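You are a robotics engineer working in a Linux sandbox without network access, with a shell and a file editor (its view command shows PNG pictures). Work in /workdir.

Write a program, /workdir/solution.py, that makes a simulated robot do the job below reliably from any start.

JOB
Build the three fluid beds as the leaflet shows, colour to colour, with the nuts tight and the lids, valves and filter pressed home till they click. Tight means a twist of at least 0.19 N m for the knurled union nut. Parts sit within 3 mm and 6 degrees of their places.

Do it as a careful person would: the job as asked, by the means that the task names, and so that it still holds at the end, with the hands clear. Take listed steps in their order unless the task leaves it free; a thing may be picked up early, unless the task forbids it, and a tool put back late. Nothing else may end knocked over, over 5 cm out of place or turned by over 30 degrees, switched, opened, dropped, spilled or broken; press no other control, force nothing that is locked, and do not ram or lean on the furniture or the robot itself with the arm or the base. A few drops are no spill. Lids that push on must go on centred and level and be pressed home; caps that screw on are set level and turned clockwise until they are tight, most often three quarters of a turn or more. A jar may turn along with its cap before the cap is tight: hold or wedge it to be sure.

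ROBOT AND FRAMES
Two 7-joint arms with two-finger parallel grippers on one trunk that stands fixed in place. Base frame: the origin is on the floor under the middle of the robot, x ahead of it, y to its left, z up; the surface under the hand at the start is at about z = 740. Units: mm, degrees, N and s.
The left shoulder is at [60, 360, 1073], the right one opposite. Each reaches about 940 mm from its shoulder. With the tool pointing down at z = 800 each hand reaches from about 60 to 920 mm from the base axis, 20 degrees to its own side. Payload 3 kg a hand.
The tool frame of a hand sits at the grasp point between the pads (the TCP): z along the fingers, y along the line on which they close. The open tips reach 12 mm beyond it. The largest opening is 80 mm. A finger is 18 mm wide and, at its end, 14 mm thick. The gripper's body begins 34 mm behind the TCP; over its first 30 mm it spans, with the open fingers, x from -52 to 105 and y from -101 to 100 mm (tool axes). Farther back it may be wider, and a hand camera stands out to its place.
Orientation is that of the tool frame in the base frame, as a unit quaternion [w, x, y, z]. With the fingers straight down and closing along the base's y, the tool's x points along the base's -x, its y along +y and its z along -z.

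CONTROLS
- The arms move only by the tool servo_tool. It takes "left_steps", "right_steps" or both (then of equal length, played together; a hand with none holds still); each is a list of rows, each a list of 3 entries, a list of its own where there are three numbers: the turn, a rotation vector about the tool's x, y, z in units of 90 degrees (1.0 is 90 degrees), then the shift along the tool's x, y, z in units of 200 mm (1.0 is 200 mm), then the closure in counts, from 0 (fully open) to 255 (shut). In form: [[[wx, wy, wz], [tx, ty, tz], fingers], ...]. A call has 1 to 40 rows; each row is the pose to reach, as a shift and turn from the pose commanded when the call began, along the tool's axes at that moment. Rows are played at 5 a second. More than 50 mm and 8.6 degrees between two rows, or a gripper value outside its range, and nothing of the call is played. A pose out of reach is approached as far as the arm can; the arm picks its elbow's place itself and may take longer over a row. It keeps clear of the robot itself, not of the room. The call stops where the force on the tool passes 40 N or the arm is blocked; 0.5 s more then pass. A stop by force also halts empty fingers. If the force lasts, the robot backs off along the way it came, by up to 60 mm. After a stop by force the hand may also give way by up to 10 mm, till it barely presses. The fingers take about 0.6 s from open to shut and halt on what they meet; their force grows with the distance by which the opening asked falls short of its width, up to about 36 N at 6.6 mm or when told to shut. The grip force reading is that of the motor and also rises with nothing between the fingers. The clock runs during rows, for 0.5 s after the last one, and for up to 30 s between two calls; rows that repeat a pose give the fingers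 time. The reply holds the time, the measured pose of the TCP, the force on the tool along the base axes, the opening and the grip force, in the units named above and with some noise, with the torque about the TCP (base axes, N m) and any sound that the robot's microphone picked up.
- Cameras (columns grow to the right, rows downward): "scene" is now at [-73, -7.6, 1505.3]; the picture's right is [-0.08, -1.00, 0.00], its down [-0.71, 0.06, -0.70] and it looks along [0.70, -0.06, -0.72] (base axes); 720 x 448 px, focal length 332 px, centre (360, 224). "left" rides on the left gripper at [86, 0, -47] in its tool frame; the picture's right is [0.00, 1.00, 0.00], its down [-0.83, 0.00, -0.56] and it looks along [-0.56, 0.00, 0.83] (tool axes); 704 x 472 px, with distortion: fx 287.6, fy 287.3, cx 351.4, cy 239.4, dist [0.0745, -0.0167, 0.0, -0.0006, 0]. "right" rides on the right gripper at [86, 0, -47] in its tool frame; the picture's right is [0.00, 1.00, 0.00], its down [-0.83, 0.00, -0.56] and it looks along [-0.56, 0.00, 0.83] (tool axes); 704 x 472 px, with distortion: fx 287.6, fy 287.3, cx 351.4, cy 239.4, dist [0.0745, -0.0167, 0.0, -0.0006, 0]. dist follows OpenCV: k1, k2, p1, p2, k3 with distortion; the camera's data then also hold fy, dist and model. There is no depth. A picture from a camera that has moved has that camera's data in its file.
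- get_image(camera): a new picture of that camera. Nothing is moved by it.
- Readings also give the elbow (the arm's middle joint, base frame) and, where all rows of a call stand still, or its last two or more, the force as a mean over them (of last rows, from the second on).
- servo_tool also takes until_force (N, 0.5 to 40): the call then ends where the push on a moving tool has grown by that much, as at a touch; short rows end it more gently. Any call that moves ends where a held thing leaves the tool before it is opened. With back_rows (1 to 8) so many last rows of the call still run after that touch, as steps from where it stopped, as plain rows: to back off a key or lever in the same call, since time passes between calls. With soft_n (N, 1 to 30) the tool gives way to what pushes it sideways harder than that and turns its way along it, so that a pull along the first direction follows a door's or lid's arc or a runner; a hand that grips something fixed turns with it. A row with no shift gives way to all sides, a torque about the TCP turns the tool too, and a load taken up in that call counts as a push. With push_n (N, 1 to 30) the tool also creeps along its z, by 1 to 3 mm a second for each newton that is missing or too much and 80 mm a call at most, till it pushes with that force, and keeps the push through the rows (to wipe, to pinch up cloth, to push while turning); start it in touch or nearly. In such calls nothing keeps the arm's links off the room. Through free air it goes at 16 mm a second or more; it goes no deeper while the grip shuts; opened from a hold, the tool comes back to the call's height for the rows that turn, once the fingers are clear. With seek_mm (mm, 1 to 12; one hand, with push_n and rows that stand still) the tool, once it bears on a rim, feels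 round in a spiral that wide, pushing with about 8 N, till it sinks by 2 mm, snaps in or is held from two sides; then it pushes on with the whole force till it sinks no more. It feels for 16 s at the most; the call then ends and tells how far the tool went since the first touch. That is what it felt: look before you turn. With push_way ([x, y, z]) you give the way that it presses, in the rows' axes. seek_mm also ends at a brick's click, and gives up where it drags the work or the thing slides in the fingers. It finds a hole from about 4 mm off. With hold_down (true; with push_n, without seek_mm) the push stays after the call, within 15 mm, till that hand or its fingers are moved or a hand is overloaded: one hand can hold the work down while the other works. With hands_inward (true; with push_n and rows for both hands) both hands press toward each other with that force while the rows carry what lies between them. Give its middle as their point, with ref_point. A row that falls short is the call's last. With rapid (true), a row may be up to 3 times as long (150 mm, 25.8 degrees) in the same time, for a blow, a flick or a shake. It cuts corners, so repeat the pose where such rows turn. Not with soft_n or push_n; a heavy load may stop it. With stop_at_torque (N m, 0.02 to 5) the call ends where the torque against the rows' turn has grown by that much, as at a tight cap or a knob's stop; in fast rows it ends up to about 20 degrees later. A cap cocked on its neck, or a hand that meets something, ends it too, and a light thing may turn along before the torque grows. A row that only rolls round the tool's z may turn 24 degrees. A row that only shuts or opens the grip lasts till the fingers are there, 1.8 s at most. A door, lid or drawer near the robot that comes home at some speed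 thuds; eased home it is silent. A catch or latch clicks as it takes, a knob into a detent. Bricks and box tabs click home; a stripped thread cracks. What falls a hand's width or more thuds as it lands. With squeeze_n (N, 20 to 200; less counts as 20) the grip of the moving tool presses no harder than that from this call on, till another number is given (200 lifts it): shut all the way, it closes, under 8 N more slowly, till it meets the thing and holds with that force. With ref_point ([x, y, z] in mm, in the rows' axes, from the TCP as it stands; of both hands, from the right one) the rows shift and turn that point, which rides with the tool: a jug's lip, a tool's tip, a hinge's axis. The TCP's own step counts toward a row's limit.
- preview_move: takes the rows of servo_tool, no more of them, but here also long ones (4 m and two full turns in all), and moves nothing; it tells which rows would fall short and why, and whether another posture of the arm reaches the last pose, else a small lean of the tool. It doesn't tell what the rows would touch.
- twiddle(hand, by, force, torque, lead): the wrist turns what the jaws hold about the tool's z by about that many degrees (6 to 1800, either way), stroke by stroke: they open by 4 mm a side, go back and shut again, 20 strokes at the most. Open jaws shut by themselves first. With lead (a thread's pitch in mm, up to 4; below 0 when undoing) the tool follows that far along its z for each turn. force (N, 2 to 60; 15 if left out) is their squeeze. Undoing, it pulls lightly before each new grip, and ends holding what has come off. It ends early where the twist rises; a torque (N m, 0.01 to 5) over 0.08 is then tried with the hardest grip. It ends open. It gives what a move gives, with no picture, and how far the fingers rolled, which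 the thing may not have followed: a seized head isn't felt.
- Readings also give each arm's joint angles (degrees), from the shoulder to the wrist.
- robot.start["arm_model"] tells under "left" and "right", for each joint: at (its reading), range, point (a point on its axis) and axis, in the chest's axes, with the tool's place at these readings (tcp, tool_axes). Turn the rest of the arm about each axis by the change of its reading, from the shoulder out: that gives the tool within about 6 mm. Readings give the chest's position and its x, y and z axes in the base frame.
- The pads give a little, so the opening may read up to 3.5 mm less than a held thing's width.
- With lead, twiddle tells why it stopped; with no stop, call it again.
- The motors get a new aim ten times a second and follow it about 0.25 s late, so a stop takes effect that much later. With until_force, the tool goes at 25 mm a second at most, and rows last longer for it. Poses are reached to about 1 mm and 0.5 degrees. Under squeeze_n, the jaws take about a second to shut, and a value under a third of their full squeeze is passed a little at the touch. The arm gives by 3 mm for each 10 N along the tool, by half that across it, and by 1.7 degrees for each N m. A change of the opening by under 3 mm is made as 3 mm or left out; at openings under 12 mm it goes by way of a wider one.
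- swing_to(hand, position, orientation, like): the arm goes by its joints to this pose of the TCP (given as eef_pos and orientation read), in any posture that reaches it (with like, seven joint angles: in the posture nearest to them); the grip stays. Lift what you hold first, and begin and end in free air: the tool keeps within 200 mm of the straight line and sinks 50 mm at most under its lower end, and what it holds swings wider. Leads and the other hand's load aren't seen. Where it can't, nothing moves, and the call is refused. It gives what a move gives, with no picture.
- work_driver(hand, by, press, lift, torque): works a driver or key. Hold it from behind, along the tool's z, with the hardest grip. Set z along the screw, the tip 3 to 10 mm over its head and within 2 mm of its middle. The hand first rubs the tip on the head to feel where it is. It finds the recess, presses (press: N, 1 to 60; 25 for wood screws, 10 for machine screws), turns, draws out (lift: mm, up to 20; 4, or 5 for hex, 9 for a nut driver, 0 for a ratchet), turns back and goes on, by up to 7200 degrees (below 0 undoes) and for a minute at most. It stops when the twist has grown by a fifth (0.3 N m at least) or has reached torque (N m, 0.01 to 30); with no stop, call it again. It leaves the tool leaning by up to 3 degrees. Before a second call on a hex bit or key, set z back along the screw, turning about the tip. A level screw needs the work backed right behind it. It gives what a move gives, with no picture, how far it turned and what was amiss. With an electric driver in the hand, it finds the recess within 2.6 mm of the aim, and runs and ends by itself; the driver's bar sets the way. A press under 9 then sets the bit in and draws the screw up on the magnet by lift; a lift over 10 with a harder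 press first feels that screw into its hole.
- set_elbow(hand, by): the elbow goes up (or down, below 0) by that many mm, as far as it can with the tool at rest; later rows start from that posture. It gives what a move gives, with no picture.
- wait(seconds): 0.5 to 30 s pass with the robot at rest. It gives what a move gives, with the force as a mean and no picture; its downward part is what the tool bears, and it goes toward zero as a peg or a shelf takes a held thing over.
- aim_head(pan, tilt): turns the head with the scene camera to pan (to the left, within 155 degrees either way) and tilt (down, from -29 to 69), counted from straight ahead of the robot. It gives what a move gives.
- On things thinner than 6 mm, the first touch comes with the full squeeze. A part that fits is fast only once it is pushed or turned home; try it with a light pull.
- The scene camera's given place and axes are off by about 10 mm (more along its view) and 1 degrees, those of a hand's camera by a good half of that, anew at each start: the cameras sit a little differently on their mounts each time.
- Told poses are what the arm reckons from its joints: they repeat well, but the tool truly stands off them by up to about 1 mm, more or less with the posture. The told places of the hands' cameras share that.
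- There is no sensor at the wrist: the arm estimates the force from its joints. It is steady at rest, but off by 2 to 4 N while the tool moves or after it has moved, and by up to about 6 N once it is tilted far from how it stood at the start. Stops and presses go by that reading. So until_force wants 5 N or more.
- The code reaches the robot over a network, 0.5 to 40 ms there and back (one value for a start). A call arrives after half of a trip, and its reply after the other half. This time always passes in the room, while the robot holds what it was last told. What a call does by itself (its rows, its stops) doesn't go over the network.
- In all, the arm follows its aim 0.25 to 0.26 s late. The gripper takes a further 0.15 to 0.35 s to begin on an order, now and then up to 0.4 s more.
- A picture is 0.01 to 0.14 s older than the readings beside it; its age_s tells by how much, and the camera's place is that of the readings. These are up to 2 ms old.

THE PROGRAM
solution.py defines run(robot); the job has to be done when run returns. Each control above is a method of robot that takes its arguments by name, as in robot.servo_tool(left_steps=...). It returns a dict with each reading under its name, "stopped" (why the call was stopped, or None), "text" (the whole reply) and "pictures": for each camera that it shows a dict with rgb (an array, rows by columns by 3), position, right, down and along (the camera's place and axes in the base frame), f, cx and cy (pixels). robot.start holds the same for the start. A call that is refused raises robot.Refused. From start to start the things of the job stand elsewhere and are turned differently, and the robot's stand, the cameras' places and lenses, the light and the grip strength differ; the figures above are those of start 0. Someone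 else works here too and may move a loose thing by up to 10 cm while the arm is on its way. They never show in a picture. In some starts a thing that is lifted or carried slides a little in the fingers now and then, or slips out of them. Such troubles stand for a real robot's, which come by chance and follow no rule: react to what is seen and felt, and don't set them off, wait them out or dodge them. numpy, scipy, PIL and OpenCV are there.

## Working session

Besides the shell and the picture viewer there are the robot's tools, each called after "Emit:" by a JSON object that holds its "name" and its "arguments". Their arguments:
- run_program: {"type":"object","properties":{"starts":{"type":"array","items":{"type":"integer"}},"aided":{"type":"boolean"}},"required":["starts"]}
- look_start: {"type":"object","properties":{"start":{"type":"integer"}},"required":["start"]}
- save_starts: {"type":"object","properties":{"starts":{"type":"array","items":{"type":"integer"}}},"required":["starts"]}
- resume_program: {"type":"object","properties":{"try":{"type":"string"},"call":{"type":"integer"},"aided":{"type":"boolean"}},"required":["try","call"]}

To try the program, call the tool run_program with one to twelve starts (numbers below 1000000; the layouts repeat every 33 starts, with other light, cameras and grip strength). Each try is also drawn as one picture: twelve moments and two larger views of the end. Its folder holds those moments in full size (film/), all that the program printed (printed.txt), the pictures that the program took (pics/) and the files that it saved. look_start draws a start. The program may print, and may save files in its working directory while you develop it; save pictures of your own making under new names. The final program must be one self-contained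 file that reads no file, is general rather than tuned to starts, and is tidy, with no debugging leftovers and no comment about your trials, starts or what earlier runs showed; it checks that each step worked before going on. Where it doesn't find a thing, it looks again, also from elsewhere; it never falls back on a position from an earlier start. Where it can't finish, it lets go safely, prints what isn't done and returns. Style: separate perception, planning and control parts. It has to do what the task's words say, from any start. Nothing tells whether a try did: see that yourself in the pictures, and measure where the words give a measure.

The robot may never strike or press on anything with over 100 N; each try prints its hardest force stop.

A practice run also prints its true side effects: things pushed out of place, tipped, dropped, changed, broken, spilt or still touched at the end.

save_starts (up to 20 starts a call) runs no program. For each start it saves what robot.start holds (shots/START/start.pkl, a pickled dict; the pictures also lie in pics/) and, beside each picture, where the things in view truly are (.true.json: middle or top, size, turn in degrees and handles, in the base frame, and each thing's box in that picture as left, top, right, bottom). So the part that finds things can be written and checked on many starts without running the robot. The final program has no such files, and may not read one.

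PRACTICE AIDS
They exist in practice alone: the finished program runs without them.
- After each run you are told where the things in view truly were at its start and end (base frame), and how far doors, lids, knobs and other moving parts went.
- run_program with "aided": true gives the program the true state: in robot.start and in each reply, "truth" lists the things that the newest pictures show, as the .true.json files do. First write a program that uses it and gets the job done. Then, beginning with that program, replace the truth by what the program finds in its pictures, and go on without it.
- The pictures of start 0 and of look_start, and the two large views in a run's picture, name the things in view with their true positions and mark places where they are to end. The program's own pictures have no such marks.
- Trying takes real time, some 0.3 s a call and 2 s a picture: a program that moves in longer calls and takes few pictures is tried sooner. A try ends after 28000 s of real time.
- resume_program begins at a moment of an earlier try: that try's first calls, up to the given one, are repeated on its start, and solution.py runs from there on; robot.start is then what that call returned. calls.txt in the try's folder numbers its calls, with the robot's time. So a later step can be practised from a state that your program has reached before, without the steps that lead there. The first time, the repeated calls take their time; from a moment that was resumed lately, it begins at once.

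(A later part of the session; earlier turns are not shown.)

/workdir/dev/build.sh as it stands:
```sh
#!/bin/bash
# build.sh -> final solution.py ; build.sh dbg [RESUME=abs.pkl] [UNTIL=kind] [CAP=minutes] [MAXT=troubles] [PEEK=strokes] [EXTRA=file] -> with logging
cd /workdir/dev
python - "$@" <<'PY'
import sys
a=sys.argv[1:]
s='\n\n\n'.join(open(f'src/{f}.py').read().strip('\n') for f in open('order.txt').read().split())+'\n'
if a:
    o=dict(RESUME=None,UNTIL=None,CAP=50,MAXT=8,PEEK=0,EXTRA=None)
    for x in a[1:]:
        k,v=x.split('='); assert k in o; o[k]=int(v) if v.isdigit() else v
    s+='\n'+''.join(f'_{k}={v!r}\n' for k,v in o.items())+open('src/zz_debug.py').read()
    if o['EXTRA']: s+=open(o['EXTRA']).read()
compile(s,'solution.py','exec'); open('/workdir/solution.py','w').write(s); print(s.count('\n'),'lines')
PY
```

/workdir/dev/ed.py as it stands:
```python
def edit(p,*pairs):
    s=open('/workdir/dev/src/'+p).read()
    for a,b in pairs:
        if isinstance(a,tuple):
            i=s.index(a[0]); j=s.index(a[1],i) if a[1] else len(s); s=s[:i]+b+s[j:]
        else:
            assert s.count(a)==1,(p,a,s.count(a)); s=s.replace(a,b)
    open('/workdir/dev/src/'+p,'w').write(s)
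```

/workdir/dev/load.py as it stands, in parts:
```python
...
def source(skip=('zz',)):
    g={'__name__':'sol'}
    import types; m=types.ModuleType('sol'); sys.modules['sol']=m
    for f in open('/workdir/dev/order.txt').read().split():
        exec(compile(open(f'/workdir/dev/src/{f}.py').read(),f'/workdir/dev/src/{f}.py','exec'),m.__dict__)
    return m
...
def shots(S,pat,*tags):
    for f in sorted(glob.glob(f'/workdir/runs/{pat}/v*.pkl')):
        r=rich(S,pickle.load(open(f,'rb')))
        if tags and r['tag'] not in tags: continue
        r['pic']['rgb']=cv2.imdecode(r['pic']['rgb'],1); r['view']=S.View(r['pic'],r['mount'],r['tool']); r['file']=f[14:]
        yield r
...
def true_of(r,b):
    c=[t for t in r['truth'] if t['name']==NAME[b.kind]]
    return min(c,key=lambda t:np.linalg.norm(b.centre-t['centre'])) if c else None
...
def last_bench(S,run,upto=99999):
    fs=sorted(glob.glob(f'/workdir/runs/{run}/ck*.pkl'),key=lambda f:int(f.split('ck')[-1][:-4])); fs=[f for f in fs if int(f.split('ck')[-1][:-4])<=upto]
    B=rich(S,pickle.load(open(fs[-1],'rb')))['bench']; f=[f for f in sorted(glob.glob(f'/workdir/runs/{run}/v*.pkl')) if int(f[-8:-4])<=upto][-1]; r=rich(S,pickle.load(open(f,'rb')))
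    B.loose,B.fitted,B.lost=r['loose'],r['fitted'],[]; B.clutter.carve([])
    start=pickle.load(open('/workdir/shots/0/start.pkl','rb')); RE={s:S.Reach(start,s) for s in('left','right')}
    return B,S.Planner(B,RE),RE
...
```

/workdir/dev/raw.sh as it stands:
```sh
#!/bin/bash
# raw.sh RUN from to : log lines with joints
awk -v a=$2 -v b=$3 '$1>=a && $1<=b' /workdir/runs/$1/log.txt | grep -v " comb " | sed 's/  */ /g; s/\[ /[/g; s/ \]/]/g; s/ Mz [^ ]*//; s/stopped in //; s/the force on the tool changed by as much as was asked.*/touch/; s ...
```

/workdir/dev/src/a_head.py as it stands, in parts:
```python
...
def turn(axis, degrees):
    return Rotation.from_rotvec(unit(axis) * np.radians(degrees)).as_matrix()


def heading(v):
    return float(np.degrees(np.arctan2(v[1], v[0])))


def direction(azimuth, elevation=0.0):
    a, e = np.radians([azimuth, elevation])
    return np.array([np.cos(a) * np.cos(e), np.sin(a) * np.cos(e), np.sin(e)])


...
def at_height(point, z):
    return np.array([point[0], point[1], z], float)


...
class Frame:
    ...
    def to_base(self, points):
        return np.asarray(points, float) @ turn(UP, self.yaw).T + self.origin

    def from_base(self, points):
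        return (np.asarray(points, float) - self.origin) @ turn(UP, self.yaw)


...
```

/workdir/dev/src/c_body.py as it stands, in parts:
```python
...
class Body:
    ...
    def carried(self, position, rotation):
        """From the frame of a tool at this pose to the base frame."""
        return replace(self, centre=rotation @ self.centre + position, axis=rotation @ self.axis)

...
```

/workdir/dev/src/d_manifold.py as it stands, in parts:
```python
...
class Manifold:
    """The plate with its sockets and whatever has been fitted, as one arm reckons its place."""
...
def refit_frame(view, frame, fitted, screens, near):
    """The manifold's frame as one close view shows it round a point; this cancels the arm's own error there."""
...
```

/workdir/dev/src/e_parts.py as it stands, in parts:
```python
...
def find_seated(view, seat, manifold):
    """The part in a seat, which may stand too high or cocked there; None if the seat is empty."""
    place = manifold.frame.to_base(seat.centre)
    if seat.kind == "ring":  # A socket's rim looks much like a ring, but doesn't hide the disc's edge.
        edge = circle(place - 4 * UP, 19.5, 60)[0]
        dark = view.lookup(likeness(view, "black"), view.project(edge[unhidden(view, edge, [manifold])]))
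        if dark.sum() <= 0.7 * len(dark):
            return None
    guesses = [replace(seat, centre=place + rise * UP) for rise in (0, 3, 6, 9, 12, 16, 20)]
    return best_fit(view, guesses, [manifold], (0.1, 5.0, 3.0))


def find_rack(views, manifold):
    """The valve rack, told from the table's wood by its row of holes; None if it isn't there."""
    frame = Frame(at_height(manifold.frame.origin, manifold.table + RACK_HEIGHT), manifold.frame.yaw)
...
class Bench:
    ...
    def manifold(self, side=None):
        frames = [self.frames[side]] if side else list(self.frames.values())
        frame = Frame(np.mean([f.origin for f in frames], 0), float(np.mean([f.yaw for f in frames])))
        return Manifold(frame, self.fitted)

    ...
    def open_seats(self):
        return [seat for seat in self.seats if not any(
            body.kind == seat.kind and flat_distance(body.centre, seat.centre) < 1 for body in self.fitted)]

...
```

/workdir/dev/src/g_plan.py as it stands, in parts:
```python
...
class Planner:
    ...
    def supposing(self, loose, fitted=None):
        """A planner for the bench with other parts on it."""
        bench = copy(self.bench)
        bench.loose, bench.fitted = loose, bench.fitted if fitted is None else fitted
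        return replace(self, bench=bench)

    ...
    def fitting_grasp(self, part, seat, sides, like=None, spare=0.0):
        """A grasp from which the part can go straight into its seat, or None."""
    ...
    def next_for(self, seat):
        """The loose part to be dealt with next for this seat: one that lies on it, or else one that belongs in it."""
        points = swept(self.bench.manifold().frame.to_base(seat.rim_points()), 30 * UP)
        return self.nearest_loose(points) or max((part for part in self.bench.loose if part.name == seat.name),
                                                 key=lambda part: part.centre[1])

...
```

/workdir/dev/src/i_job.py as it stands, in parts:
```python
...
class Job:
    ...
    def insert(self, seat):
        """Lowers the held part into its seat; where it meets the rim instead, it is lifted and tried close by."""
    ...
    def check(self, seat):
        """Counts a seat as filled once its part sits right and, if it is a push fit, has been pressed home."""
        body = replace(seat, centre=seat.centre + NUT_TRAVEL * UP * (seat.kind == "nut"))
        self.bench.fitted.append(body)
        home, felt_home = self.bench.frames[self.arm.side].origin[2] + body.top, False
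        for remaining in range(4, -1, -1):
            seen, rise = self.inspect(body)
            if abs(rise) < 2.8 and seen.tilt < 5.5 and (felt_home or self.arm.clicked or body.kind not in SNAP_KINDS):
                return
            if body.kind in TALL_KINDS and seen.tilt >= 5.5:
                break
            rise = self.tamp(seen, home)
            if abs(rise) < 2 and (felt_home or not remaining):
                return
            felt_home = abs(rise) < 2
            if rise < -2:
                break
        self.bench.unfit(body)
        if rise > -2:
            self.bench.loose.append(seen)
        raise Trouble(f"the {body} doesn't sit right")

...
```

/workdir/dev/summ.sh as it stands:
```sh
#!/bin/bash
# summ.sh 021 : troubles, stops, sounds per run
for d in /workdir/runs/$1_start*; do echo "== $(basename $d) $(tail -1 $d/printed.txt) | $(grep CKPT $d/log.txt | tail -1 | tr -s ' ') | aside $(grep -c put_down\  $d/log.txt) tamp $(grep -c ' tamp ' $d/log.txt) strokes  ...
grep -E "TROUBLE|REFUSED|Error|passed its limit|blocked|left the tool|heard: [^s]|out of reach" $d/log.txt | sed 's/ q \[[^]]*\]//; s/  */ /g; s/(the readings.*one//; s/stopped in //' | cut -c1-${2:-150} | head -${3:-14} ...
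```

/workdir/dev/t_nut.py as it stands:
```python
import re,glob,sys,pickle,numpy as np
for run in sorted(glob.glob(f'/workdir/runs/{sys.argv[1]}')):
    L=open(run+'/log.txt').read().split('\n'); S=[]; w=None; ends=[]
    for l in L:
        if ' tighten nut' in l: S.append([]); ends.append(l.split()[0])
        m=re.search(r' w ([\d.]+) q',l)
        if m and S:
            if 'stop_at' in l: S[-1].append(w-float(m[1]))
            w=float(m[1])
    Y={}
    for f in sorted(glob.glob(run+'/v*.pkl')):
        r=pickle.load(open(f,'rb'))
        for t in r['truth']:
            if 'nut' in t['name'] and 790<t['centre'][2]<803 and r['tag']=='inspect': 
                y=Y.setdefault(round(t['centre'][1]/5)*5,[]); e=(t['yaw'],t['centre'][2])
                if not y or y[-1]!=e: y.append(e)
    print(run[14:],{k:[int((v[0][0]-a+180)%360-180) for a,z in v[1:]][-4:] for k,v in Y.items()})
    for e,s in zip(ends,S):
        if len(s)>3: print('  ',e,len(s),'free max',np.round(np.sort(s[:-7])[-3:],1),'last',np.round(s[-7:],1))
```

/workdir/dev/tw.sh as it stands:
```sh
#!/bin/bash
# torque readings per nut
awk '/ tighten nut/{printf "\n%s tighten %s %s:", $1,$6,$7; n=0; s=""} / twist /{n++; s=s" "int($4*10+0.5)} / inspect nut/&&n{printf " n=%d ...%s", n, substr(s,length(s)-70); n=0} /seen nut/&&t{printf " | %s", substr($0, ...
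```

```bash
cd /workdir/dev; cat > /tmp/t3.py <<'EOF'
import sys; sys.path.insert(0,'/workdir/dev')
from load import *
S=source()
for run,c in(('031_start14',320),('031_start15',228)):
    B,P,RE=last_bench(S,run,c); seat=B.open_seats()[0]; part=P.next_for(seat)
    print(part,part.centre,P.fitting_grasp(part,seat,RE) is not None,[ (str(o),o.centre) for o in B.loose if o is not part and P.supposing([q for q in B.loose if q is not o]).fitting_grasp(part,seat,RE)])
EOF
timeout 250 python /tmp/t3.py; n=$(grep "missed the valve" ../runs/031_start15/log.txt | head -1 | awk '{print $1}'); ./raw.sh 031_start15 $((n-12)) $n | cut -c1-150; sed -n '/^def fit_body/,/^def /p' src/e_parts.py src/b_view.py src/d_manifold.py
```

```text
valve [ 364.84 -116.93  747.42] False [('nut', array([ 476.14, -121.58,  749.27]))]
valve [ 385.52 -135.27  748.63] False []
513 . servo r 3 [398.9 -136.1 780.8] F [0. -0.5 -1.4] w 26.5 q [-5 21 30 150 -43 15 65] 
513 set_aside valve [386.9 -135.9 748.6] t83 h0
513 take valve [386.9 -135.9 748.6] t83 h0 
514 . servo r 6 [441.5 -135.8 865.3] F [1.1 -1.2 -0.7] w 26.5 q [-28 20 55 136 -10 51 34] 
515 . servo r 2 [441.9 -135.9 865.3] F [0.5 -1.1 0.7] w 80.1 q [-28 20 55 136 -10 51 34] 
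516 look take
516 measure valve [386.9 -135.9 748.6] t83 h0 right
516 -> valve [386.2 -132.2 748.6] t84 h-2 true [386.0, -132.0, 748.0] tilt 84 err [0.2 -0.2 0.6]
517 . servo r 2 [441.9 -135.9 865.3] F [0.5 -1. 0.6] w 29.1 q [-28 20 55 136 -10 51 34] 
518 . servo r 6 [398.3 -132.5 799.9] F [0.9 -0.5 0.7] w 29.1 q [-10 18 36 152 -37 17 62] 
519 look take
519 measure valve [386.2 -132.2 748.6] t84 h-2 right
519 -> valve [386.7 -132.8 748.6] t84 h1 true [386.0, -132.0, 748.0] tilt 84 err [0.7 -0.8 0.6]
519 grip valve [386.7 -132.8 748.6] t84 h1 
520 . servo r 3 [398.6 -132.4 800.5] F [1.2 -0.4 1.4] w 29.1 q [-10 18 36 152 -37 17 60] 
521 . servo r 11 until_f [398.6 -132.9 755.6] F [0.5 -0.7 1.5] w 29.1 q [1 26 23 148 -50 13 70] 
522 . servo r 2 [398.7 -133. 755.6] F [0.6 -0.7 1.5] w 16.6 q [1 26 23 148 -50 13 70] 
523 . servo r 3 until_f [398.6 -132.8 775.9] F [0.2 -1.7 0.1] w 0.0 q [-4 22 28 150 -44 15 66] STOP row 3 (right hand): the held thing left the tool
524 . servo r 2 [398.6 -132.9 775.8] F [0.8 -0.8 -1.4] w 29.1 q [-4 22 28 150 -44 15 66] 
525 . servo r 2 [398.6 -133.1 790.5] F [1.4 -1.5 -1.1] w 29.1 q [-7 19 33 151 -40 16 62] 
525 TROUBLE the fingers missed the valve
525 find_missing
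525 look_round [386.7 -132.8 748.6]
def fit_body(views, body, screens, slack, reaches=(5, 3, 2, 2)):
    """Lays a part's outline on the pictures' edges.

    `slack` is how far it may be off sideways, in height and in tilt. Gives the fitted part, and for
    each point of its outline that shows, the clarity of the nearest edge and its distance in pixels.
    """
    start = body
    weight = 1 / np.r_[slack[0], slack[0], slack[1], np.radians([slack[2]] * 2)] ** 2
    for reach in reaches:
        found, pivots = [np.zeros((0, 7))], np.array(body.across())
        for view in views:
            points, tangents = body.outline(view.place, 1.2 if body.radius < 15 else 2.5)
            shown = unhidden(view, points, screens)
            if shown.any():
                offset, gain, clarity = view.find_edges(points[shown], tangents[shown], reach)
                tilting = np.cross(points[shown] - body.centre, gain) @ pivots.T
                found.append(np.column_stack([gain, tilting, offset, clarity]))
        rows, (offsets, clarity) = np.vstack(found)[:, :5], np.vstack(found).T[5:]
        if len(rows) < 15:
            return body, np.zeros(1), np.zeros(1)
        trust = np.sqrt(clarity)
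        step = robust_step(rows * trust[:, None], offsets * trust, 0.3 * reach * (trust + 1e-6), weight,
                           np.r_[start.centre - body.centre, pivots @ np.cross(body.axis, start.axis)])
        body = replace(body, centre=body.centre + step[:3],
                       axis=Rotation.from_rotvec(step[3:] @ pivots).apply(body.axis))
    return body, clarity, np.abs(offsets - rows @ step)


def resting_axes(kind, propped):
```

```bash
cd /workdir/dev; python - <<'EOF'
from ed import edit
edit('e_parts.py',('''for rise in (0, 3, 6, 9, 12, 16, 20)]
    return best_fit''','''for rise in (0, 3, 6, 9, 12, 16, 20)]
    if seat.kind in ("valve", "filter"):
        mouth = at_height(place, manifold.frame.origin[2])
        leans = [turn(direction(azimuth), 10) for azimuth in range(0, 360, 45)]
        guesses += [guess.carried(mouth - lean @ mouth, lean) for guess in guesses[:4] for lean in leans]
    return best_fit'''))
EOF
cat > t_lean.py <<'EOF'
from load import *
S=source(); good={}
for pat in sys.argv[1:]:
  for r in shots(S,pat,'inspect'):
    b=r['subject']
    if b.kind not in('valve','filter'): continue
    v=r['view']; fr=S.refit_frame(v,r['frame'],r['fitted'],[],r['frame'].to_base(b.centre)); t0=time.time()
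    s=S.find_seated(v,b,S.Manifold(fr,[f for f in r['fitted'] if f is not b]))
    t=s and true_of(r,s); t=t if t and np.linalg.norm(s.centre-t['centre'])<20 else None
    if s is None or s.tilt>4 or (t and t['tilt']>4): print(r['file'],b,s and (fr.from_base(s.centre)-b.centre,round(s.tilt,1),round(S.heading(s.axis))),t and (t['centre'],t['tilt']),'%.1fs'%(time.time()-t0))
    else: good.setdefault(b.kind,[]).append(round(s.tilt,1))
print({k:sorted(v) for k,v in good.items()})
EOF
timeout 500 python t_lean.py '031_*' '029_*' '028_*' '026_*'
```

```text
031_start14/v0109.pkl valve (array([-0.03, -3.23,  6.17]), 10.9, -110) ([563.0, 77.0, 783.0], 11) 1.0s
031_start14/v0111.pkl valve (array([-0.  , -3.19,  6.38]), 12.7, -108) ([563.0, 77.0, 783.0], 11) 1.0s
031_start14/v0113.pkl valve (array([-0.  , -3.22,  6.2 ]), 11.9, -108) ([563.0, 77.0, 783.0], 11) 1.0s
031_start14/v0129.pkl valve (array([-0.01, -3.17,  3.64]), 8.3, -135) ([562.0, 78.0, 782.0], 9) 1.0s
031_start14/v0131.pkl valve (array([-0.03, -2.1 ,  4.03]), 10.8, -132) ([562.0, 78.0, 782.0], 9) 1.0s
031_start14/v0133.pkl valve (array([-0.01, -2.15,  3.96]), 10.8, -127) ([562.0, 78.0, 782.0], 9) 1.0s
031_start14/v0233.pkl valve (array([ 2.26, -2.23,  4.26]), 7.6, -63) ([565.0, -17.0, 781.0], 9) 1.0s
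031_start14/v0235.pkl valve (array([ 2.29, -2.21,  3.91]), 4.7, -54) ([565.0, -17.0, 781.0], 9) 1.0s
031_start14/v0237.pkl valve (array([ 1.9 , -1.89,  4.47]), 7.5, -64) ([565.0, -17.0, 781.0], 9) 1.0s
031_start14/v0280.pkl valve (array([-0.  ,  0.01,  0.3 ]), 4.0, -153) ([563.0, -15.0, 777.0], 2) 1.1s
031_start15/v0112.pkl valve (array([ 0.  , -3.19,  5.92]), 12.7, -103) ([563.0, 77.0, 783.0], 11) 1.0s
031_start15/v0114.pkl valve (array([ 0.01, -3.22,  6.18]), 13.1, -107) ([563.0, 77.0, 783.0], 11) 0.9s
031_start15/v0116.pkl valve (array([ 0.  , -3.25,  6.35]), 12.9, -109) ([563.0, 77.0, 783.0], 11) 1.0s
031_start15/v0137.pkl valve (array([ 0.01, -2.66,  3.83]), 7.7, -119) ([562.0, 78.0, 782.0], 8) 1.0s
031_start15/v0139.pkl valve (array([ 0.  , -2.13,  4.44]), 9.5, -122) ([562.0, 78.0, 782.0], 8) 1.0s
031_start15/v0141.pkl valve (array([ 0.01, -2.61,  4.38]), 7.9, -129) ([562.0, 78.0, 782.0], 8) 1.0s
029_start0/v1381.pkl valve (array([ 0.01, -0.  ,  0.12]), 4.5, 174) ([612.0, 80.0, 777.0], 3) 1.0s
029_start9/v1526.pkl valve (array([ 3.18, -0.01, 10.44]), 11.6, 12) None 1.0s
029_start9/v1540.pkl valve (array([ 1.86, -1.82,  8.24]), 11.7, 3) None 1.0s
029_start9/v1557.pkl valve (array([ 1.16, -1.14,  5.03]), 8.4, -25) None 1.1s
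028_start10/v1225.pkl valve None None 1.1s
028_start10/v1227.pkl valve None None 1.1s
028_start10/v1229.pkl valve None None 1.1s
026_start4/v1253.pkl valve (array([-0.01, -0.05,  0.  ]), 4.6, -169) ([562.0, 180.0, 777.0], 2) 1.0s
026_start4/v1306.pkl valve (array([-0.01,  0.03,  0.02]), 4.6, -161) None 0.9s
026_start4/v1335.pkl valve (array([-0.  ,  0.02, -0.04]), 5.4, -165) ([562.0, -10.0, 777.0], 3) 0.9s
026_start5/v1208.pkl valve (array([-0.  ,  0.01,  0.31]), 4.0, -167) ([563.0, -15.0, 777.0], 1) 0.9s
{'valve': [0.1, 0.4, 0.8, 1.1, 1.1, 1.1, 1.4, 1.5, 1.5, 1.6, 1.8, 1.9, 1.9, 2.0, 2.1, 2.3, 2.3, 2.3, 2.3, 2.4, 2.5, 2.6, 2.7, 2.7, 2.8, 2.8, 3.1, 3.2], 'filter': [0.5, 0.6, 1.7, 1.9, 2.0, 2.0, 2.0, 2.1, 2.4, 2.6]}
```

```bash
cd /workdir/dev; sed -i 's/seen.tilt < 5.5/seen.tilt < 6/; s/seen.tilt >= 5.5/seen.tilt >= 6/' src/i_job.py; ./build.sh dbg CAP=120 MAXT=25; cp -r src bak/src_run032
```

```text
2562 lines
```

Emit:
{"name": "run_program", "arguments": {"starts": [11,13,14,15,16,17], "aided": true}}

```text
start 11: the program ran to its end; ended at 2438 s after 1408 calls; force stops 0; side effects: none; picture: runs/032_start11/film.png
truly, at the start (base frame, mm): porous disc middle [617.0, 291.0, 745.0], turned -8.0 degrees; sealing ring middle [512.0, 105.0, 744.0], turned -22.0 degrees; powder tube middle [802.0, -302.0, 771.0], turned -56.0 degrees; porous disc middle [528.0, 200.0, 745.0], turned -16.0 degrees; sealing ring middle [548.0, 292.0, 744.0], turned 8.0 degrees; powder tube middle [560.0, -299.0, 771.0], turned -96.0 degrees; porous disc middle [769.0, 354.0, 745.0], turned -48.0 degrees; sealing ring middle [858.0, 204.0, 744.0], turned 114.0 degrees; powder tube middle [460.0, -296.0, 771.0], turned -156.0 degrees; knurled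 union nut middle [458.0, -9.0, 749.0], turned 47.0 degrees; dust lid middle [821.0, 103.0, 747.0], turned -79.0 degrees; needle valve middle [779.0, 169.0, 748.0], turned -54.0 degrees; knurled union nut middle [587.0, -182.0, 749.0], turned 165.0 degrees; dust lid middle [940.0, 285.0, 747.0], turned 138.0 degrees; needle valve middle [522.0, 100.0, 754.0], turned 108.0 degrees; knurled union nut middle [716.0, -314.0, 749.0], turned 108.0 degrees
truly, at the end (base frame, mm): powder tube middle [676.0, 130.0, 820.0], turned -86.0 degrees; powder tube middle [677.0, 35.0, 820.0], turned -124.0 degrees; powder tube middle [677.0, -60.0, 820.0], turned 176.0 degrees; knurled union nut middle [677.0, 130.0, 792.0], turned 33.0 degrees; dust lid middle [676.0, 130.0, 847.0], turned -4.0 degrees; needle valve middle [613.0, 35.0, 777.0], turned 166.0 degrees; knurled union nut middle [677.0, 35.0, 792.0], turned 167.0 degrees; dust lid middle [677.0, 35.0, 847.0], turned 50.0 degrees; needle valve middle [613.0, 130.0, 777.0], turned -50.0 degrees; knurled union nut middle [677.0, -60.0, 792.0], turned 126.0 degrees; dust lid middle [677.0, -60.0, 847.0], turned 107.0 degrees; needle valve middle [612.0, -60.0, 777.0], turned 125.0 degrees; air filter middle [643.0, -123.0, 787.0], turned -180.0 degrees
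Trying again: the left arm was stopped: stopped in row 7 (left hand): the held thing left the tool; the commanded pose is now the measured one.
The three fluid beds are built.
real 3092 cpu 498

start 13: the program ran to its end; ended at 2029 s after 1211 calls; force stops 1, the hardest at 56 N; side effects: none; picture: runs/032_start13/film.png
truly, at the start (base frame, mm): porous disc middle [384.0, 113.0, 745.0], turned 97.0 degrees; sealing ring middle [597.0, 282.0, 744.0], turned -28.0 degrees; powder tube middle [632.0, -275.0, 771.0], turned -167.0 degrees; porous disc middle [644.0, 367.0, 745.0], turned 170.0 degrees; sealing ring middle [530.0, 375.0, 744.0], turned -117.0 degrees; powder tube middle [721.0, -368.0, 771.0], turned 126.0 degrees; porous disc middle [737.0, 280.0, 745.0], turned 171.0 degrees; sealing ring middle [827.0, 203.0, 744.0], turned 150.0 degrees; powder tube middle [648.0, -460.0, 771.0], turned 71.0 degrees; knurled union nut middle [451.0, -311.0, 749.0], turned -162.0 degrees; dust lid middle [753.0, 65.0, 747.0], turned -9.0 degrees; needle valve middle [544.0, 348.0, 748.0], turned 109.0 degrees; knurled union nut middle [438.0, -116.0, 749.0], turned 20.0 degrees; dust lid middle [467.0, 113.0, 747.0], turned 30.0 degrees; needle valve middle [580.0, 180.0, 748.0], turned 149.0 degrees; knurled union nut middle [717.0, -278.0, 749.0], turned -106.0 degrees
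truly, at the end (base frame, mm): powder tube middle [626.0, 80.0, 820.0], turned 163.0 degrees; powder tube middle [626.0, -15.0, 820.0], turned 111.0 degrees; powder tube middle [627.0, -110.0, 820.0], turned 57.0 degrees; knurled union nut middle [627.0, -110.0, 792.0], turned -142.0 degrees; dust lid middle [626.0, 80.0, 847.0], turned 36.0 degrees; needle valve middle [563.0, -15.0, 777.0], turned -95.0 degrees; knurled union nut middle [627.0, 80.0, 792.0], turned 7.0 degrees; dust lid middle [626.0, -15.0, 847.0], turned 74.0 degrees; needle valve middle [563.0, 80.0, 777.0], turned 168.0 degrees; knurled union nut middle [627.0, -15.0, 792.0], turned -90.0 degrees; dust lid middle [627.0, -110.0, 847.0], turned -172.0 degrees; needle valve middle [563.0, -110.0, 777.0], turned -179.0 degrees; air filter middle [593.0, -173.0, 787.0], turned -83.0 degrees
The three fluid beds are built.
real 2753 cpu 432

start 14: the program ran to its end; ended at 2254 s after 1287 calls; force stops 0; side effects: none; picture: runs/032_start14/film.png
truly, at the start (base frame, mm): porous disc middle [673.0, 283.0, 745.0], turned 85.0 degrees; sealing ring middle [701.0, 180.0, 744.0], turned -150.0 degrees; powder tube middle [490.0, -261.0, 771.0], turned 28.0 degrees; porous disc middle [478.0, 259.0, 745.0], turned 166.0 degrees; sealing ring middle [464.0, 338.0, 744.0], turned -102.0 degrees; powder tube middle [712.0, -268.0, 771.0], turned -84.0 degrees; porous disc middle [896.0, 333.0, 745.0], turned -98.0 degrees; sealing ring middle [637.0, 372.0, 744.0], turned 120.0 degrees; powder tube middle [786.0, -258.0, 771.0], turned 153.0 degrees; knurled union nut middle [516.0, -388.0, 749.0], turned 178.0 degrees; dust lid middle [913.0, 234.0, 747.0], turned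 160.0 degrees; needle valve middle [682.0, -122.0, 748.0], turned -116.0 degrees; knurled union nut middle [477.0, -120.0, 749.0], turned 56.0 degrees; dust lid middle [393.0, 103.0, 747.0], turned -179.0 degrees; needle valve middle [629.0, 167.0, 748.0], turned -84.0 degrees; knurled union nut middle [573.0, -283.0, 749.0], turned 97.0 degrees
truly, at the end (base frame, mm): powder tube middle [626.0, 80.0, 820.0], turned -2.0 degrees; powder tube middle [627.0, -16.0, 820.0], turned -115.0 degrees; powder tube middle [627.0, -110.0, 820.0], turned 124.0 degrees; knurled union nut middle [627.0, -110.0, 792.0], turned -144.0 degrees; dust lid middle [626.0, 80.0, 847.0], turned -169.0 degrees; needle valve middle [563.0, -15.0, 777.0], turned 104.0 degrees; knurled union nut middle [627.0, 80.0, 792.0], turned 52.0 degrees; dust lid middle [627.0, -16.0, 847.0], turned -118.0 degrees; needle valve middle [563.0, 80.0, 777.0], turned -166.0 degrees; knurled union nut middle [627.0, -15.0, 792.0], turned 111.0 degrees; dust lid middle [627.0, -110.0, 847.0], turned 60.0 degrees; needle valve middle [563.0, -110.0, 777.0], turned -165.0 degrees; air filter middle [593.0, -173.0, 787.0], turned 147.0 degrees
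Trying again: the left arm was stopped: stopped in row 18 (left hand): the held thing left the tool; the commanded pose is now the measured one.
The three fluid beds are built.
real 2946 cpu 506

start 15: the program ran to its end; ended at 885 s after 428 calls; force stops 0; side effects: none; picture: runs/032_start15/film.png
truly, at the start (base frame, mm): porous disc middle [476.0, 297.0, 745.0], turned -102.0 degrees; sealing ring middle [519.0, 73.0, 744.0], turned 75.0 degrees; powder tube middle [488.0, -84.0, 771.0], turned 141.0 degrees; porous disc middle [713.0, 281.0, 745.0], turned 165.0 degrees; sealing ring middle [693.0, 153.0, 744.0], turned 173.0 degrees; powder tube middle [823.0, -443.0, 771.0], turned 66.0 degrees; porous disc middle [561.0, 213.0, 745.0], turned 7.0 degrees; sealing ring middle [782.0, 146.0, 744.0], turned -62.0 degrees; powder tube middle [631.0, -229.0, 771.0], turned 120.0 degrees; knurled union nut middle [672.0, -360.0, 749.0], turned 161.0 degrees; dust lid middle [882.0, 186.0, 747.0], turned 91.0 degrees; needle valve middle [768.0, 69.0, 748.0], turned 28.0 degrees; knurled union nut middle [492.0, -169.0, 749.0], turned 91.0 degrees; dust lid middle [641.0, 430.0, 747.0], turned 52.0 degrees; needle valve middle [566.0, -221.0, 748.0], turned -178.0 degrees; knurled union nut middle [787.0, -354.0, 749.0], turned 180.0 degrees
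truly, at the end (base frame, mm): porous disc middle [627.0, 80.0, 776.0], turned -72.0 degrees; sealing ring middle [626.0, -110.0, 785.0], turned 135.0 degrees; powder tube middle [627.0, 80.0, 820.0], turned 81.0 degrees; porous disc middle [627.0, -15.0, 776.0], turned -165.0 degrees; sealing ring middle [627.0, 80.0, 785.0], turned 170.0 degrees; powder tube middle [825.0, -43.0, 772.0], turned 100.0 degrees; porous disc middle [627.0, -110.0, 776.0], turned 38.0 degrees; sealing ring middle [627.0, -16.0, 785.0], turned -33.0 degrees; powder tube middle [631.0, -229.0, 771.0], turned 120.0 degrees; knurled union nut middle [672.0, -360.0, 749.0], turned 161.0 degrees; dust lid middle [882.0, 186.0, 747.0], turned 91.0 degrees; needle valve middle [768.0, 69.0, 748.0], turned 29.0 degrees; knurled union nut middle [492.0, -169.0, 749.0], turned 91.0 degrees; dust lid middle [641.0, 430.0, 747.0], turned 52.0 degrees; needle valve middle [566.0, -221.0, 748.0], turned -178.0 degrees; knurled union nut middle [787.0, -342.0, 749.0], turned -172.0 degrees
Trying again: the green tube is not in its seat.
Trying again: the green tube had to be pushed along.
Trying again: the green tube had to be pushed along.
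Trying again: the green tube had to be pushed along.
Trying again: the green tube had to be pushed along.
Trying again: no hand can get at the green tube.
Trying again: no hand can get at the green tube.
Trying again: no hand can get at the green tube.
Trying again: no hand can get at the green tube.
Trying again: no hand can get at the green tube.
Trying again: no hand can get at the green tube.
Stopped: no hand can get at the green tube. Not done: fit green tube (1), fit orange tube (1), fit nut (3), fit purple lid (1), fit green lid (1), fit orange lid (1), fit valve (3), fit filter (1).
real 1689 cpu 460

start 16: the program ran to its end; ended at 2031 s after 1228 calls; force stops 0; side effects: none; picture: runs/032_start16/film.png
truly, at the start (base frame, mm): porous disc middle [692.0, 336.0, 745.0], turned 12.0 degrees; sealing ring middle [487.0, 44.0, 744.0], turned -142.0 degrees; powder tube middle [632.0, -294.0, 771.0], turned -137.0 degrees; porous disc middle [807.0, 192.0, 745.0], turned -116.0 degrees; sealing ring middle [578.0, 223.0, 744.0], turned -178.0 degrees; powder tube middle [623.0, -411.0, 771.0], turned -143.0 degrees; porous disc middle [722.0, 261.0, 745.0], turned 14.0 degrees; sealing ring middle [469.0, 136.0, 744.0], turned 43.0 degrees; powder tube middle [517.0, -400.0, 771.0], turned 78.0 degrees; knurled union nut middle [737.0, -351.0, 749.0], turned -6.0 degrees; dust lid middle [704.0, 60.0, 747.0], turned 23.0 degrees; needle valve middle [639.0, 263.0, 748.0], turned 62.0 degrees; knurled union nut middle [742.0, -260.0, 749.0], turned 174.0 degrees; dust lid middle [674.0, 153.0, 747.0], turned 109.0 degrees; needle valve middle [718.0, -178.0, 748.0], turned -101.0 degrees; knurled union nut middle [469.0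, -228.0, 749.0], turned -9.0 degrees
truly, at the end (base frame, mm): powder tube middle [627.0, 80.0, 820.0], turned -167.0 degrees; powder tube middle [626.0, -14.0, 820.0], turned -157.0 degrees; powder tube middle [627.0, -110.0, 820.0], turned 64.0 degrees; knurled union nut middle [627.0, -110.0, 792.0], turned 24.0 degrees; dust lid middle [627.0, 80.0, 847.0], turned 8.0 degrees; needle valve middle [563.0, 80.0, 777.0], turned 104.0 degrees; knurled union nut middle [627.0, -15.0, 792.0], turned 176.0 degrees; dust lid middle [626.0, -14.0, 847.0], turned -177.0 degrees; needle valve middle [563.0, -110.0, 777.0], turned -168.0 degrees; knurled union nut middle [627.0, 80.0, 792.0], turned -8.0 degrees; dust lid middle [627.0, -110.0, 847.0], turned -111.0 degrees; needle valve middle [563.0, -15.0, 777.0], turned 168.0 degrees; air filter middle [593.0, -173.0, 787.0], turned -137.0 degrees
The three fluid beds are built.
real 2625 cpu 396

start 17: the program ran to its end; ended at 2230 s after 1330 calls; force stops 0; side effects: none; picture: runs/032_start17/film.png
truly, at the start (base frame, mm): porous disc middle [767.0, 222.0, 745.0], turned 98.0 degrees; sealing ring middle [418.0, 97.0, 744.0], turned -7.0 degrees; powder tube middle [604.0, -410.0, 771.0], turned -88.0 degrees; porous disc middle [726.0, 105.0, 745.0], turned 84.0 degrees; sealing ring middle [685.0, 217.0, 744.0], turned 29.0 degrees; powder tube middle [706.0, -389.0, 771.0], turned -119.0 degrees; porous disc middle [726.0, 312.0, 745.0], turned 2.0 degrees; sealing ring middle [409.0, 243.0, 744.0], turned -36.0 degrees; powder tube middle [490.0, -382.0, 771.0], turned 95.0 degrees; knurled union nut middle [396.0, -251.0, 749.0], turned 178.0 degrees; dust lid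 middle [460.0, -73.0, 747.0], turned -64.0 degrees; needle valve middle [587.0, 165.0, 748.0], turned 132.0 degrees; knurled union nut middle [846.0, -307.0, 749.0], turned 64.0 degrees; dust lid middle [558.0, 347.0, 747.0], turned 157.0 degrees; needle valve middle [708.0, -111.0, 748.0], turned 163.0 degrees; knurled union nut middle [703.0, -256.0, 749.0], turned 85.0 degrees
truly, at the end (base frame, mm): powder tube middle [627.0, 80.0, 820.0], turned -102.0 degrees; powder tube middle [626.0, -15.0, 820.0], turned -134.0 degrees; powder tube middle [627.0, -110.0, 820.0], turned 79.0 degrees; knurled union nut middle [627.0, 80.0, 792.0], turned -146.0 degrees; dust lid middle [627.0, 80.0, 847.0], turned -109.0 degrees; needle valve middle [563.0, 80.0, 777.0], turned 166.0 degrees; knurled union nut middle [627.0, -110.0, 792.0], turned 81.0 degrees; dust lid middle [626.0, -15.0, 847.0], turned 171.0 degrees; needle valve middle [563.0, -15.0, 777.0], turned 170.0 degrees; knurled union nut middle [627.0, -15.0, 792.0], turned 99.0 degrees; dust lid middle [627.0, -110.0, 847.0], turned -164.0 degrees; needle valve middle [563.0, -110.0, 777.0], turned 168.0 degrees; air filter middle [593.0, -173.0, 787.0], turned -110.0 degrees
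Trying again: the green lid is no longer where it was.
Trying again: the right arm was stopped: stopped in row 1 (right hand): the held thing left the tool; the commanded pose is now the measured one.
The three fluid beds are built.
real 3038 cpu 467
```

```bash
cd /workdir/dev; ./summ.sh 032 170 4; timeout 200 python t_nut.py '032_*' | grep start; n=$(grep "not in its seat" ../runs/032_start15/log.txt | head -1 | awk '{print $1}'); ./raw.sh 032_start15 $((n-22)) $((n+2)) | cut -c1-150
```

```text
== 032_start11 real 3092 cpu 498 | 1404 2431 CKPT 19 3 | aside 8 tamp 0 strokes 200
1199 2046 . servo l 15 [538.9 166.7 786.3] F [-2.3 1.2 -0.2] Mz -0.04 w 0.0 STOP row 7 (left hand): the held thing left the tool; the commanded pose is now the measured o
1200 2048 TROUBLE the left arm was stopped: row 7 (left hand): the held thing left the tool; the commanded pose is now the measured one
== 032_start13 real 2753 cpu 432 | 1207 2023 CKPT 19 3 | aside 2 tamp 0 strokes 196
 277 460 . servo r 2 [ 715.4 -278.2 765.1] F [-1.1 -0.4 0.2] Mz 0.1 w 58.5 STOP row 1 (right hand): the force on the tool passed its limit at 56 N 
== 032_start14 real 2946 cpu 506 | 1283 2245 CKPT 19 3 | aside 6 tamp 0 strokes 194
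 221 344 . servo l 40 [671.5 273. 782.7] F [0.5 1.3 1.6] Mz -0.1 w 12.9 STOP row 18 (left hand): the held thing left the tool; the commanded pose is now the measured one
 222 345 TROUBLE the left arm was stopped: row 18 (left hand): the held thing left the tool; the commanded pose is now the measured one
== 032_start15 real 1689 cpu 460 |  255 412 CKPT 7 0 | aside 0 tamp 2 strokes 0
 279 450 TROUBLE the green tube is not in its seat
 285 458 TROUBLE the green tube is not in its seat
 304 516 TROUBLE the green tube had to be pushed along
 324 571 TROUBLE the green tube had to be pushed along
== 032_start16 real 2625 cpu 396 | 1224 2024 CKPT 19 3 | aside 4 tamp 0 strokes 189
== 032_start17 real 3038 cpu 467 | 1326 2224 CKPT 19 3 | aside 4 tamp 1 strokes 194
1040 1737 TROUBLE the green lid is no longer where it was
1215 2031 . servo r 15 [ 440.7 -162.6 787.9] F [-1.5 -0.9 -0.8] Mz -0.04 w 0.0 STOP row 1 (right hand): the held thing left the tool; the commanded pose is now the measur
1216 2032 TROUBLE the right arm was stopped: row 1 (right hand): the held thing left the tool; the commanded pose is now the measured one
032_start11 {130: [0], 35: [-1], -60: [-3]}
032_start13 {80: [-2], -15: [0], -110: [-4]}
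032_start14 {80: [0], -15: [0], -110: [-4]}
032_start15 {}
032_start16 {80: [0], -15: [13], -110: [0]}
032_start17 {80: [0], -15: [0], -110: [-2]}
257 look take
257 measure green tube [823.2 -445. 772.1] t1 h146 right
257 -> green tube [823.2 -444.4 772.1] t0 h0 true [823.0, -443.0, 771.0] tilt 0 err [0.2 -1.4 1.1]
258 . servo r 2 [823.1 -446.5 901.] F [-0.1 0.1 0.8] w 52.0 q [-4 48 -4 72 5 55 -9] 
259 . servo r 5 [822.6 -445.5 838.1] F [0.7 0.2 1.1] w 52.0 q [-4 57 -4 65 4 58 -8] 
260 look take
260 measure green tube [823.2 -444.4 772.1] t0 h0 right
260 -> green tube [823.5 -444.4 772.1] t0 h0 true [823.0, -443.0, 771.0] tilt 0 err [0.5 -1.4 1.1]
260 grip green tube [823.5 -444.4 772.1] t0 h0 
261 . servo r 3 [823.5 -444.6 838.3] F [0.2 -0.2 1.5] w 52.0 q [-3 57 -4 65 4 58 -8] 
262 . servo r 11 until_f [823.8 -444. 793.4] F [1.1 0.5 2.5] w 52.0 q [-4 62 -4 63 4 55 -8] 
263 . servo r 2 [823.9 -444. 793.6] F [1.2 0.4 2.5] w 40.0 q [-4 62 -4 63 4 55 -8] 
264 . servo r 3 until_f [823.4 -443.9 823.1] F [0.3 1. -1.2] w 40.0 q [-4 58 -4 65 4 57 -8] 
264 held green tube [0.5 -0. 21.5] t180 h-180 right yaw 0 lean 0 open 52
264 insert green tube [0. 0. 52.] t0 h0
264 line_up green tube [0. 0. 52.] t0 h0
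265 . servo r 25 [628.2 -16.6 862.] F [0.6 0.4 -0.8] w 38.5 q [33 35 -2 101 2 44 30] 
266 . servo r 2 [628.2 -16.7 861.8] F [0.7 0.4 -0.9] w 38.5 q [33 35 -2 101 2 44 30] 
267 look line_up
267 inhand green tube [0.5 -0. 21.5] -> NONE true [652.0, -20.0, 827.0] tilt 41 err [-24.3 3.4 13.3]
267 lined aim [627.3 -16.1 821.2] nominal [627.4 -16. 821.1] depth 2.4
268 . servo r 4 [628.2 -15.8 848.9] F [1.5 -1. 2.7] w 38.5 q [33 36 -2 101 2 43 30] 
269 . servo r 3 [628.1 -16.2 847.9] F [1. -0.3 0.1] w 38.5 q [33 36 -2 101 1 43 30] 
270 . servo r 6 until_f [627.7 -16.4 840.] F [0.8 -0.6 1.4] w 38.5 q [33 37 -2 101 1 42 30] 
271 . servo r 2 [627.7 -16.3 840.] F [0.8 -0.5 1.5] w 48.4 q [33 37 -2 101 1 42 30] 
272 . servo r 3 [627.7 -16.4 870.8] F [0.6 -0.4 -0.6] w 48.4 q [33 34 -2 101 1 45 31] 
272 check green tube [0. 0. 52.] t0 h0
272 inspect green tube [0. 0. 52.] t0 h0
273 . servo r 7 [625.8 -17.5 917.4] F [0.4 -0.8 0.6] w 48.4 q [30 24 1 116 -6 22 11] 
274 . servo r 2 [625.8 -17.5 917.4] F [0.4 -0.9 0.6] w 80.1 q [30 24 1 116 -6 22 11] 
275 look inspect
276 . servo r 10 [625.3 -15.8 917.6] F [0.7 0.5 0.6] w 80.1 q [50 27 -18 109 -12 36 69] 
277 look inspect
278 . servo r 7 [625.3 -16.5 917.4] F [0.4 0.4 1.6] w 80.1 q [42 25 -11 114 -12 27 43] 
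279 look inspect
279 TROUBLE the green tube is not in its seat
279 find_missing
279 check green tube [0. 0. 52.] t0 h0
279 inspect green tube [0. 0. 52.] t0 h0
280 . servo r 7 [625.8 -17.8 917.4] F [0.7 0.2 -0.3] w 80.1 q [30 24 1 116 -6 22 12] 
281 look inspect
```

View /workdir/runs/032_start15/film.png

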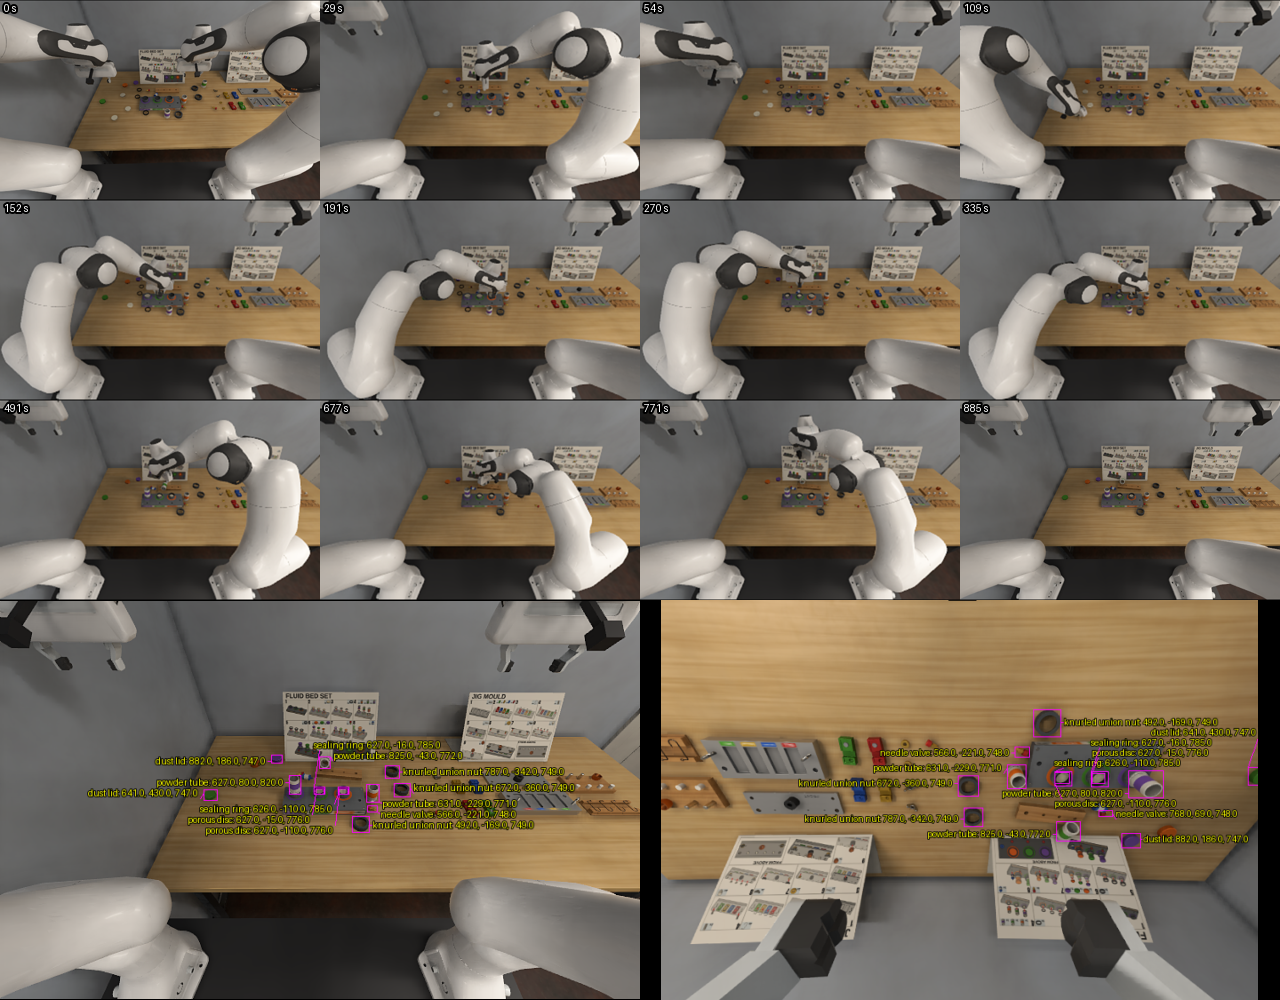

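```bash
cd /workdir/dev; grep -h "inhand.*NONE" ../runs/02[6-9]_*/log.txt ../runs/03*/log.txt | sed 's/  */ /g' | cut -c1-130; grep -h "inhand.*SLID" ../runs/02[6-9]_*/log.txt ../runs/03*/log.txt | sed 's/  */ /g' | cut -c1-130; grep -E "push |set_aside|-> green" ../runs/032_start15/log.txt | awk '$1>280' | sed 's/  */ /g' | cut -c1-140 | head -16; ./raw.sh 032_start13 273 280 | cut -c1-170; ./tw.sh 032_start16 | cut -c1-400 | tail -8
```

```text
 267 435 inhand green tube [ 0.5 -0. 21.5] -> NONE true [652.0, -20.0, 827.0] tilt 41 err [-24.3 3.4 13.3]
 291 468 set_aside green tube [746.9 -56.9 778.6] t89 h-13
 298 502 -> green tube [745.6 -55.6 780. ] t92 h-13 true [746.0, -55.0, 778.0] tilt 89 err [-0.4 -0.6 2. ]
 298 502 push green tube [745.6 -55.6 780. ] t92 h-13 right [696.9 -55.5 773.6] [[-1. 0. 0.]
 312 533 set_aside green tube [762.9 -52. 778.6] t89 h-2
 319 558 -> green tube [761.9 -51.2 780. ] t92 h-2 true [763.0, -51.0, 778.0] tilt 90 err [-1.1 -0.2 2. ]
 319 558 push green tube [761.9 -51.2 780. ] t92 h-2 right [716.3 -51.1 773.6] [[-1. 0. 0.]
 332 588 set_aside green tube [782.3 -46.8 779.9] t92 h-0
 339 613 -> green tube [782.3 -46.6 780. ] t92 h-0 true [782.0, -46.0, 779.0] tilt 93 err [ 0.3 -0.6 1. ]
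 339 613 push green tube [782.3 -46.6 780. ] t92 h-0 right [736.9 -46.5 773.6] [[-1. 0. 0.]
 352 643 set_aside green tube [802.8 -46.9 779.6] t94 h-0
 359 668 -> green tube [802.8 -46.9 779.5] t94 h-0 true [803.0, -46.0, 778.0] tilt 94 err [-0.2 -0.9 1.5]
 359 668 push green tube [802.8 -46.9 779.5] t94 h-0 right [766.4 -83. 772.5] [[-0.7 -0.7 0. ]
 372 700 set_aside green tube [825.2 -44. 771.7] t115 h-7
 379 740 -> green tube [825.4 -44. 773.5] t118 h-8 true [825.0, -43.0, 772.0] tilt 118 err [ 0.4 -1. 1.5]
 379 740 set_aside green tube [825.4 -44. 773.5] t118 h-8
 386 761 -> green tube [825.2 -44. 773.5] t118 h-8 true [825.0, -43.0, 772.0] tilt 118 err [ 0.2 -1. 1.5]
273 . servo r 10 [717.1 -279. 809.9] F [-0.2 -0.6 0.7] w 69.8 q [2 40 5 101 -5 39 -20] 
274 look take
274 measure nut [716.3 -278.6 750.2] t0 h0 right
274 -> nut [715.7 -278.7 750.2] t0 h0 true [717.0, -278.0, 749.0] tilt 0 err [-1.3 -0.7 1.2]
274 grip nut [715.7 -278.7 750.2] t0 h0 
275 . servo r 3 [715.2 -278.4 809.9] F [-0.1 -0.3 0.] w 69.8 q [3 40 5 101 -5 39 -19] 
276 . servo r 11 until_f [715.4 -278.4 764.6] F [0.2 0.7 0.3] w 69.8 q [3 45 4 99 -6 35 -19] 
277 . servo r 2 [715.4 -278.2 765.1] F [-1.1 -0.4 0.2] w 58.5 q [3 45 4 99 -6 36 -19] STOP row 1 (right hand): the force on the tool passed its limit at 56 N (the reading
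278 . servo r 3 until_f [714.9 -278.7 795.] F [-0.1 0.3 -0.4] w 58.5 q [3 42 4 100 -5 39 -19] 
278 held nut [-0.1 -0. 14.9] t180 h-0 right yaw 30 lean 0 open 71
278 insert nut [0. 0. 23.7] t0 h0
278 line_up nut [0. 0. 23.7] t0 h0
279 . servo r 19 [627.1 -14.9 892.1] F [0.7 0.4 -1.] w 58.5 q [21 33 12 100 -8 49 -8] 
280 . servo r 2 [627.1 -15. 892.] F [0.7 0.4 -1.] w 58.5 q [21 33 12 100 -8 49 -8] 

327 tighten 0. 95.: n=40 ... 4 1 1 1 2 2 2 1 1 0 2 1 2 3 1 3 5 -1 1 0 3 1 3 3 3 5 1 3 4 5 0 5 5 5 5 | rise -0.0 true [627.0, 80.0, 792.0] tilt 0 err [
463 tighten 0. 0.: n=108 ... 0 0 2 0 4 1 0 1 0 0 0 1 1 1 -1 1 0 -1 0 1 3 -1 0 1 0 3 1 3 5 5 5 5 5 5 | rise -0.2 true [627.0, -15.0, 792.0] tilt 0 err 
825 tighten 0. -95.: n=41 ...3 2 -1 1 2 4 4 1 1 3 1 0 1 0 0 0 1 3 1 0 1 3 0 2 2 5 5 5 -1 5 5 5 5 5 5 | rise 0.1 true [627.0, -110.0, 792.0] tilt 0 err 
```

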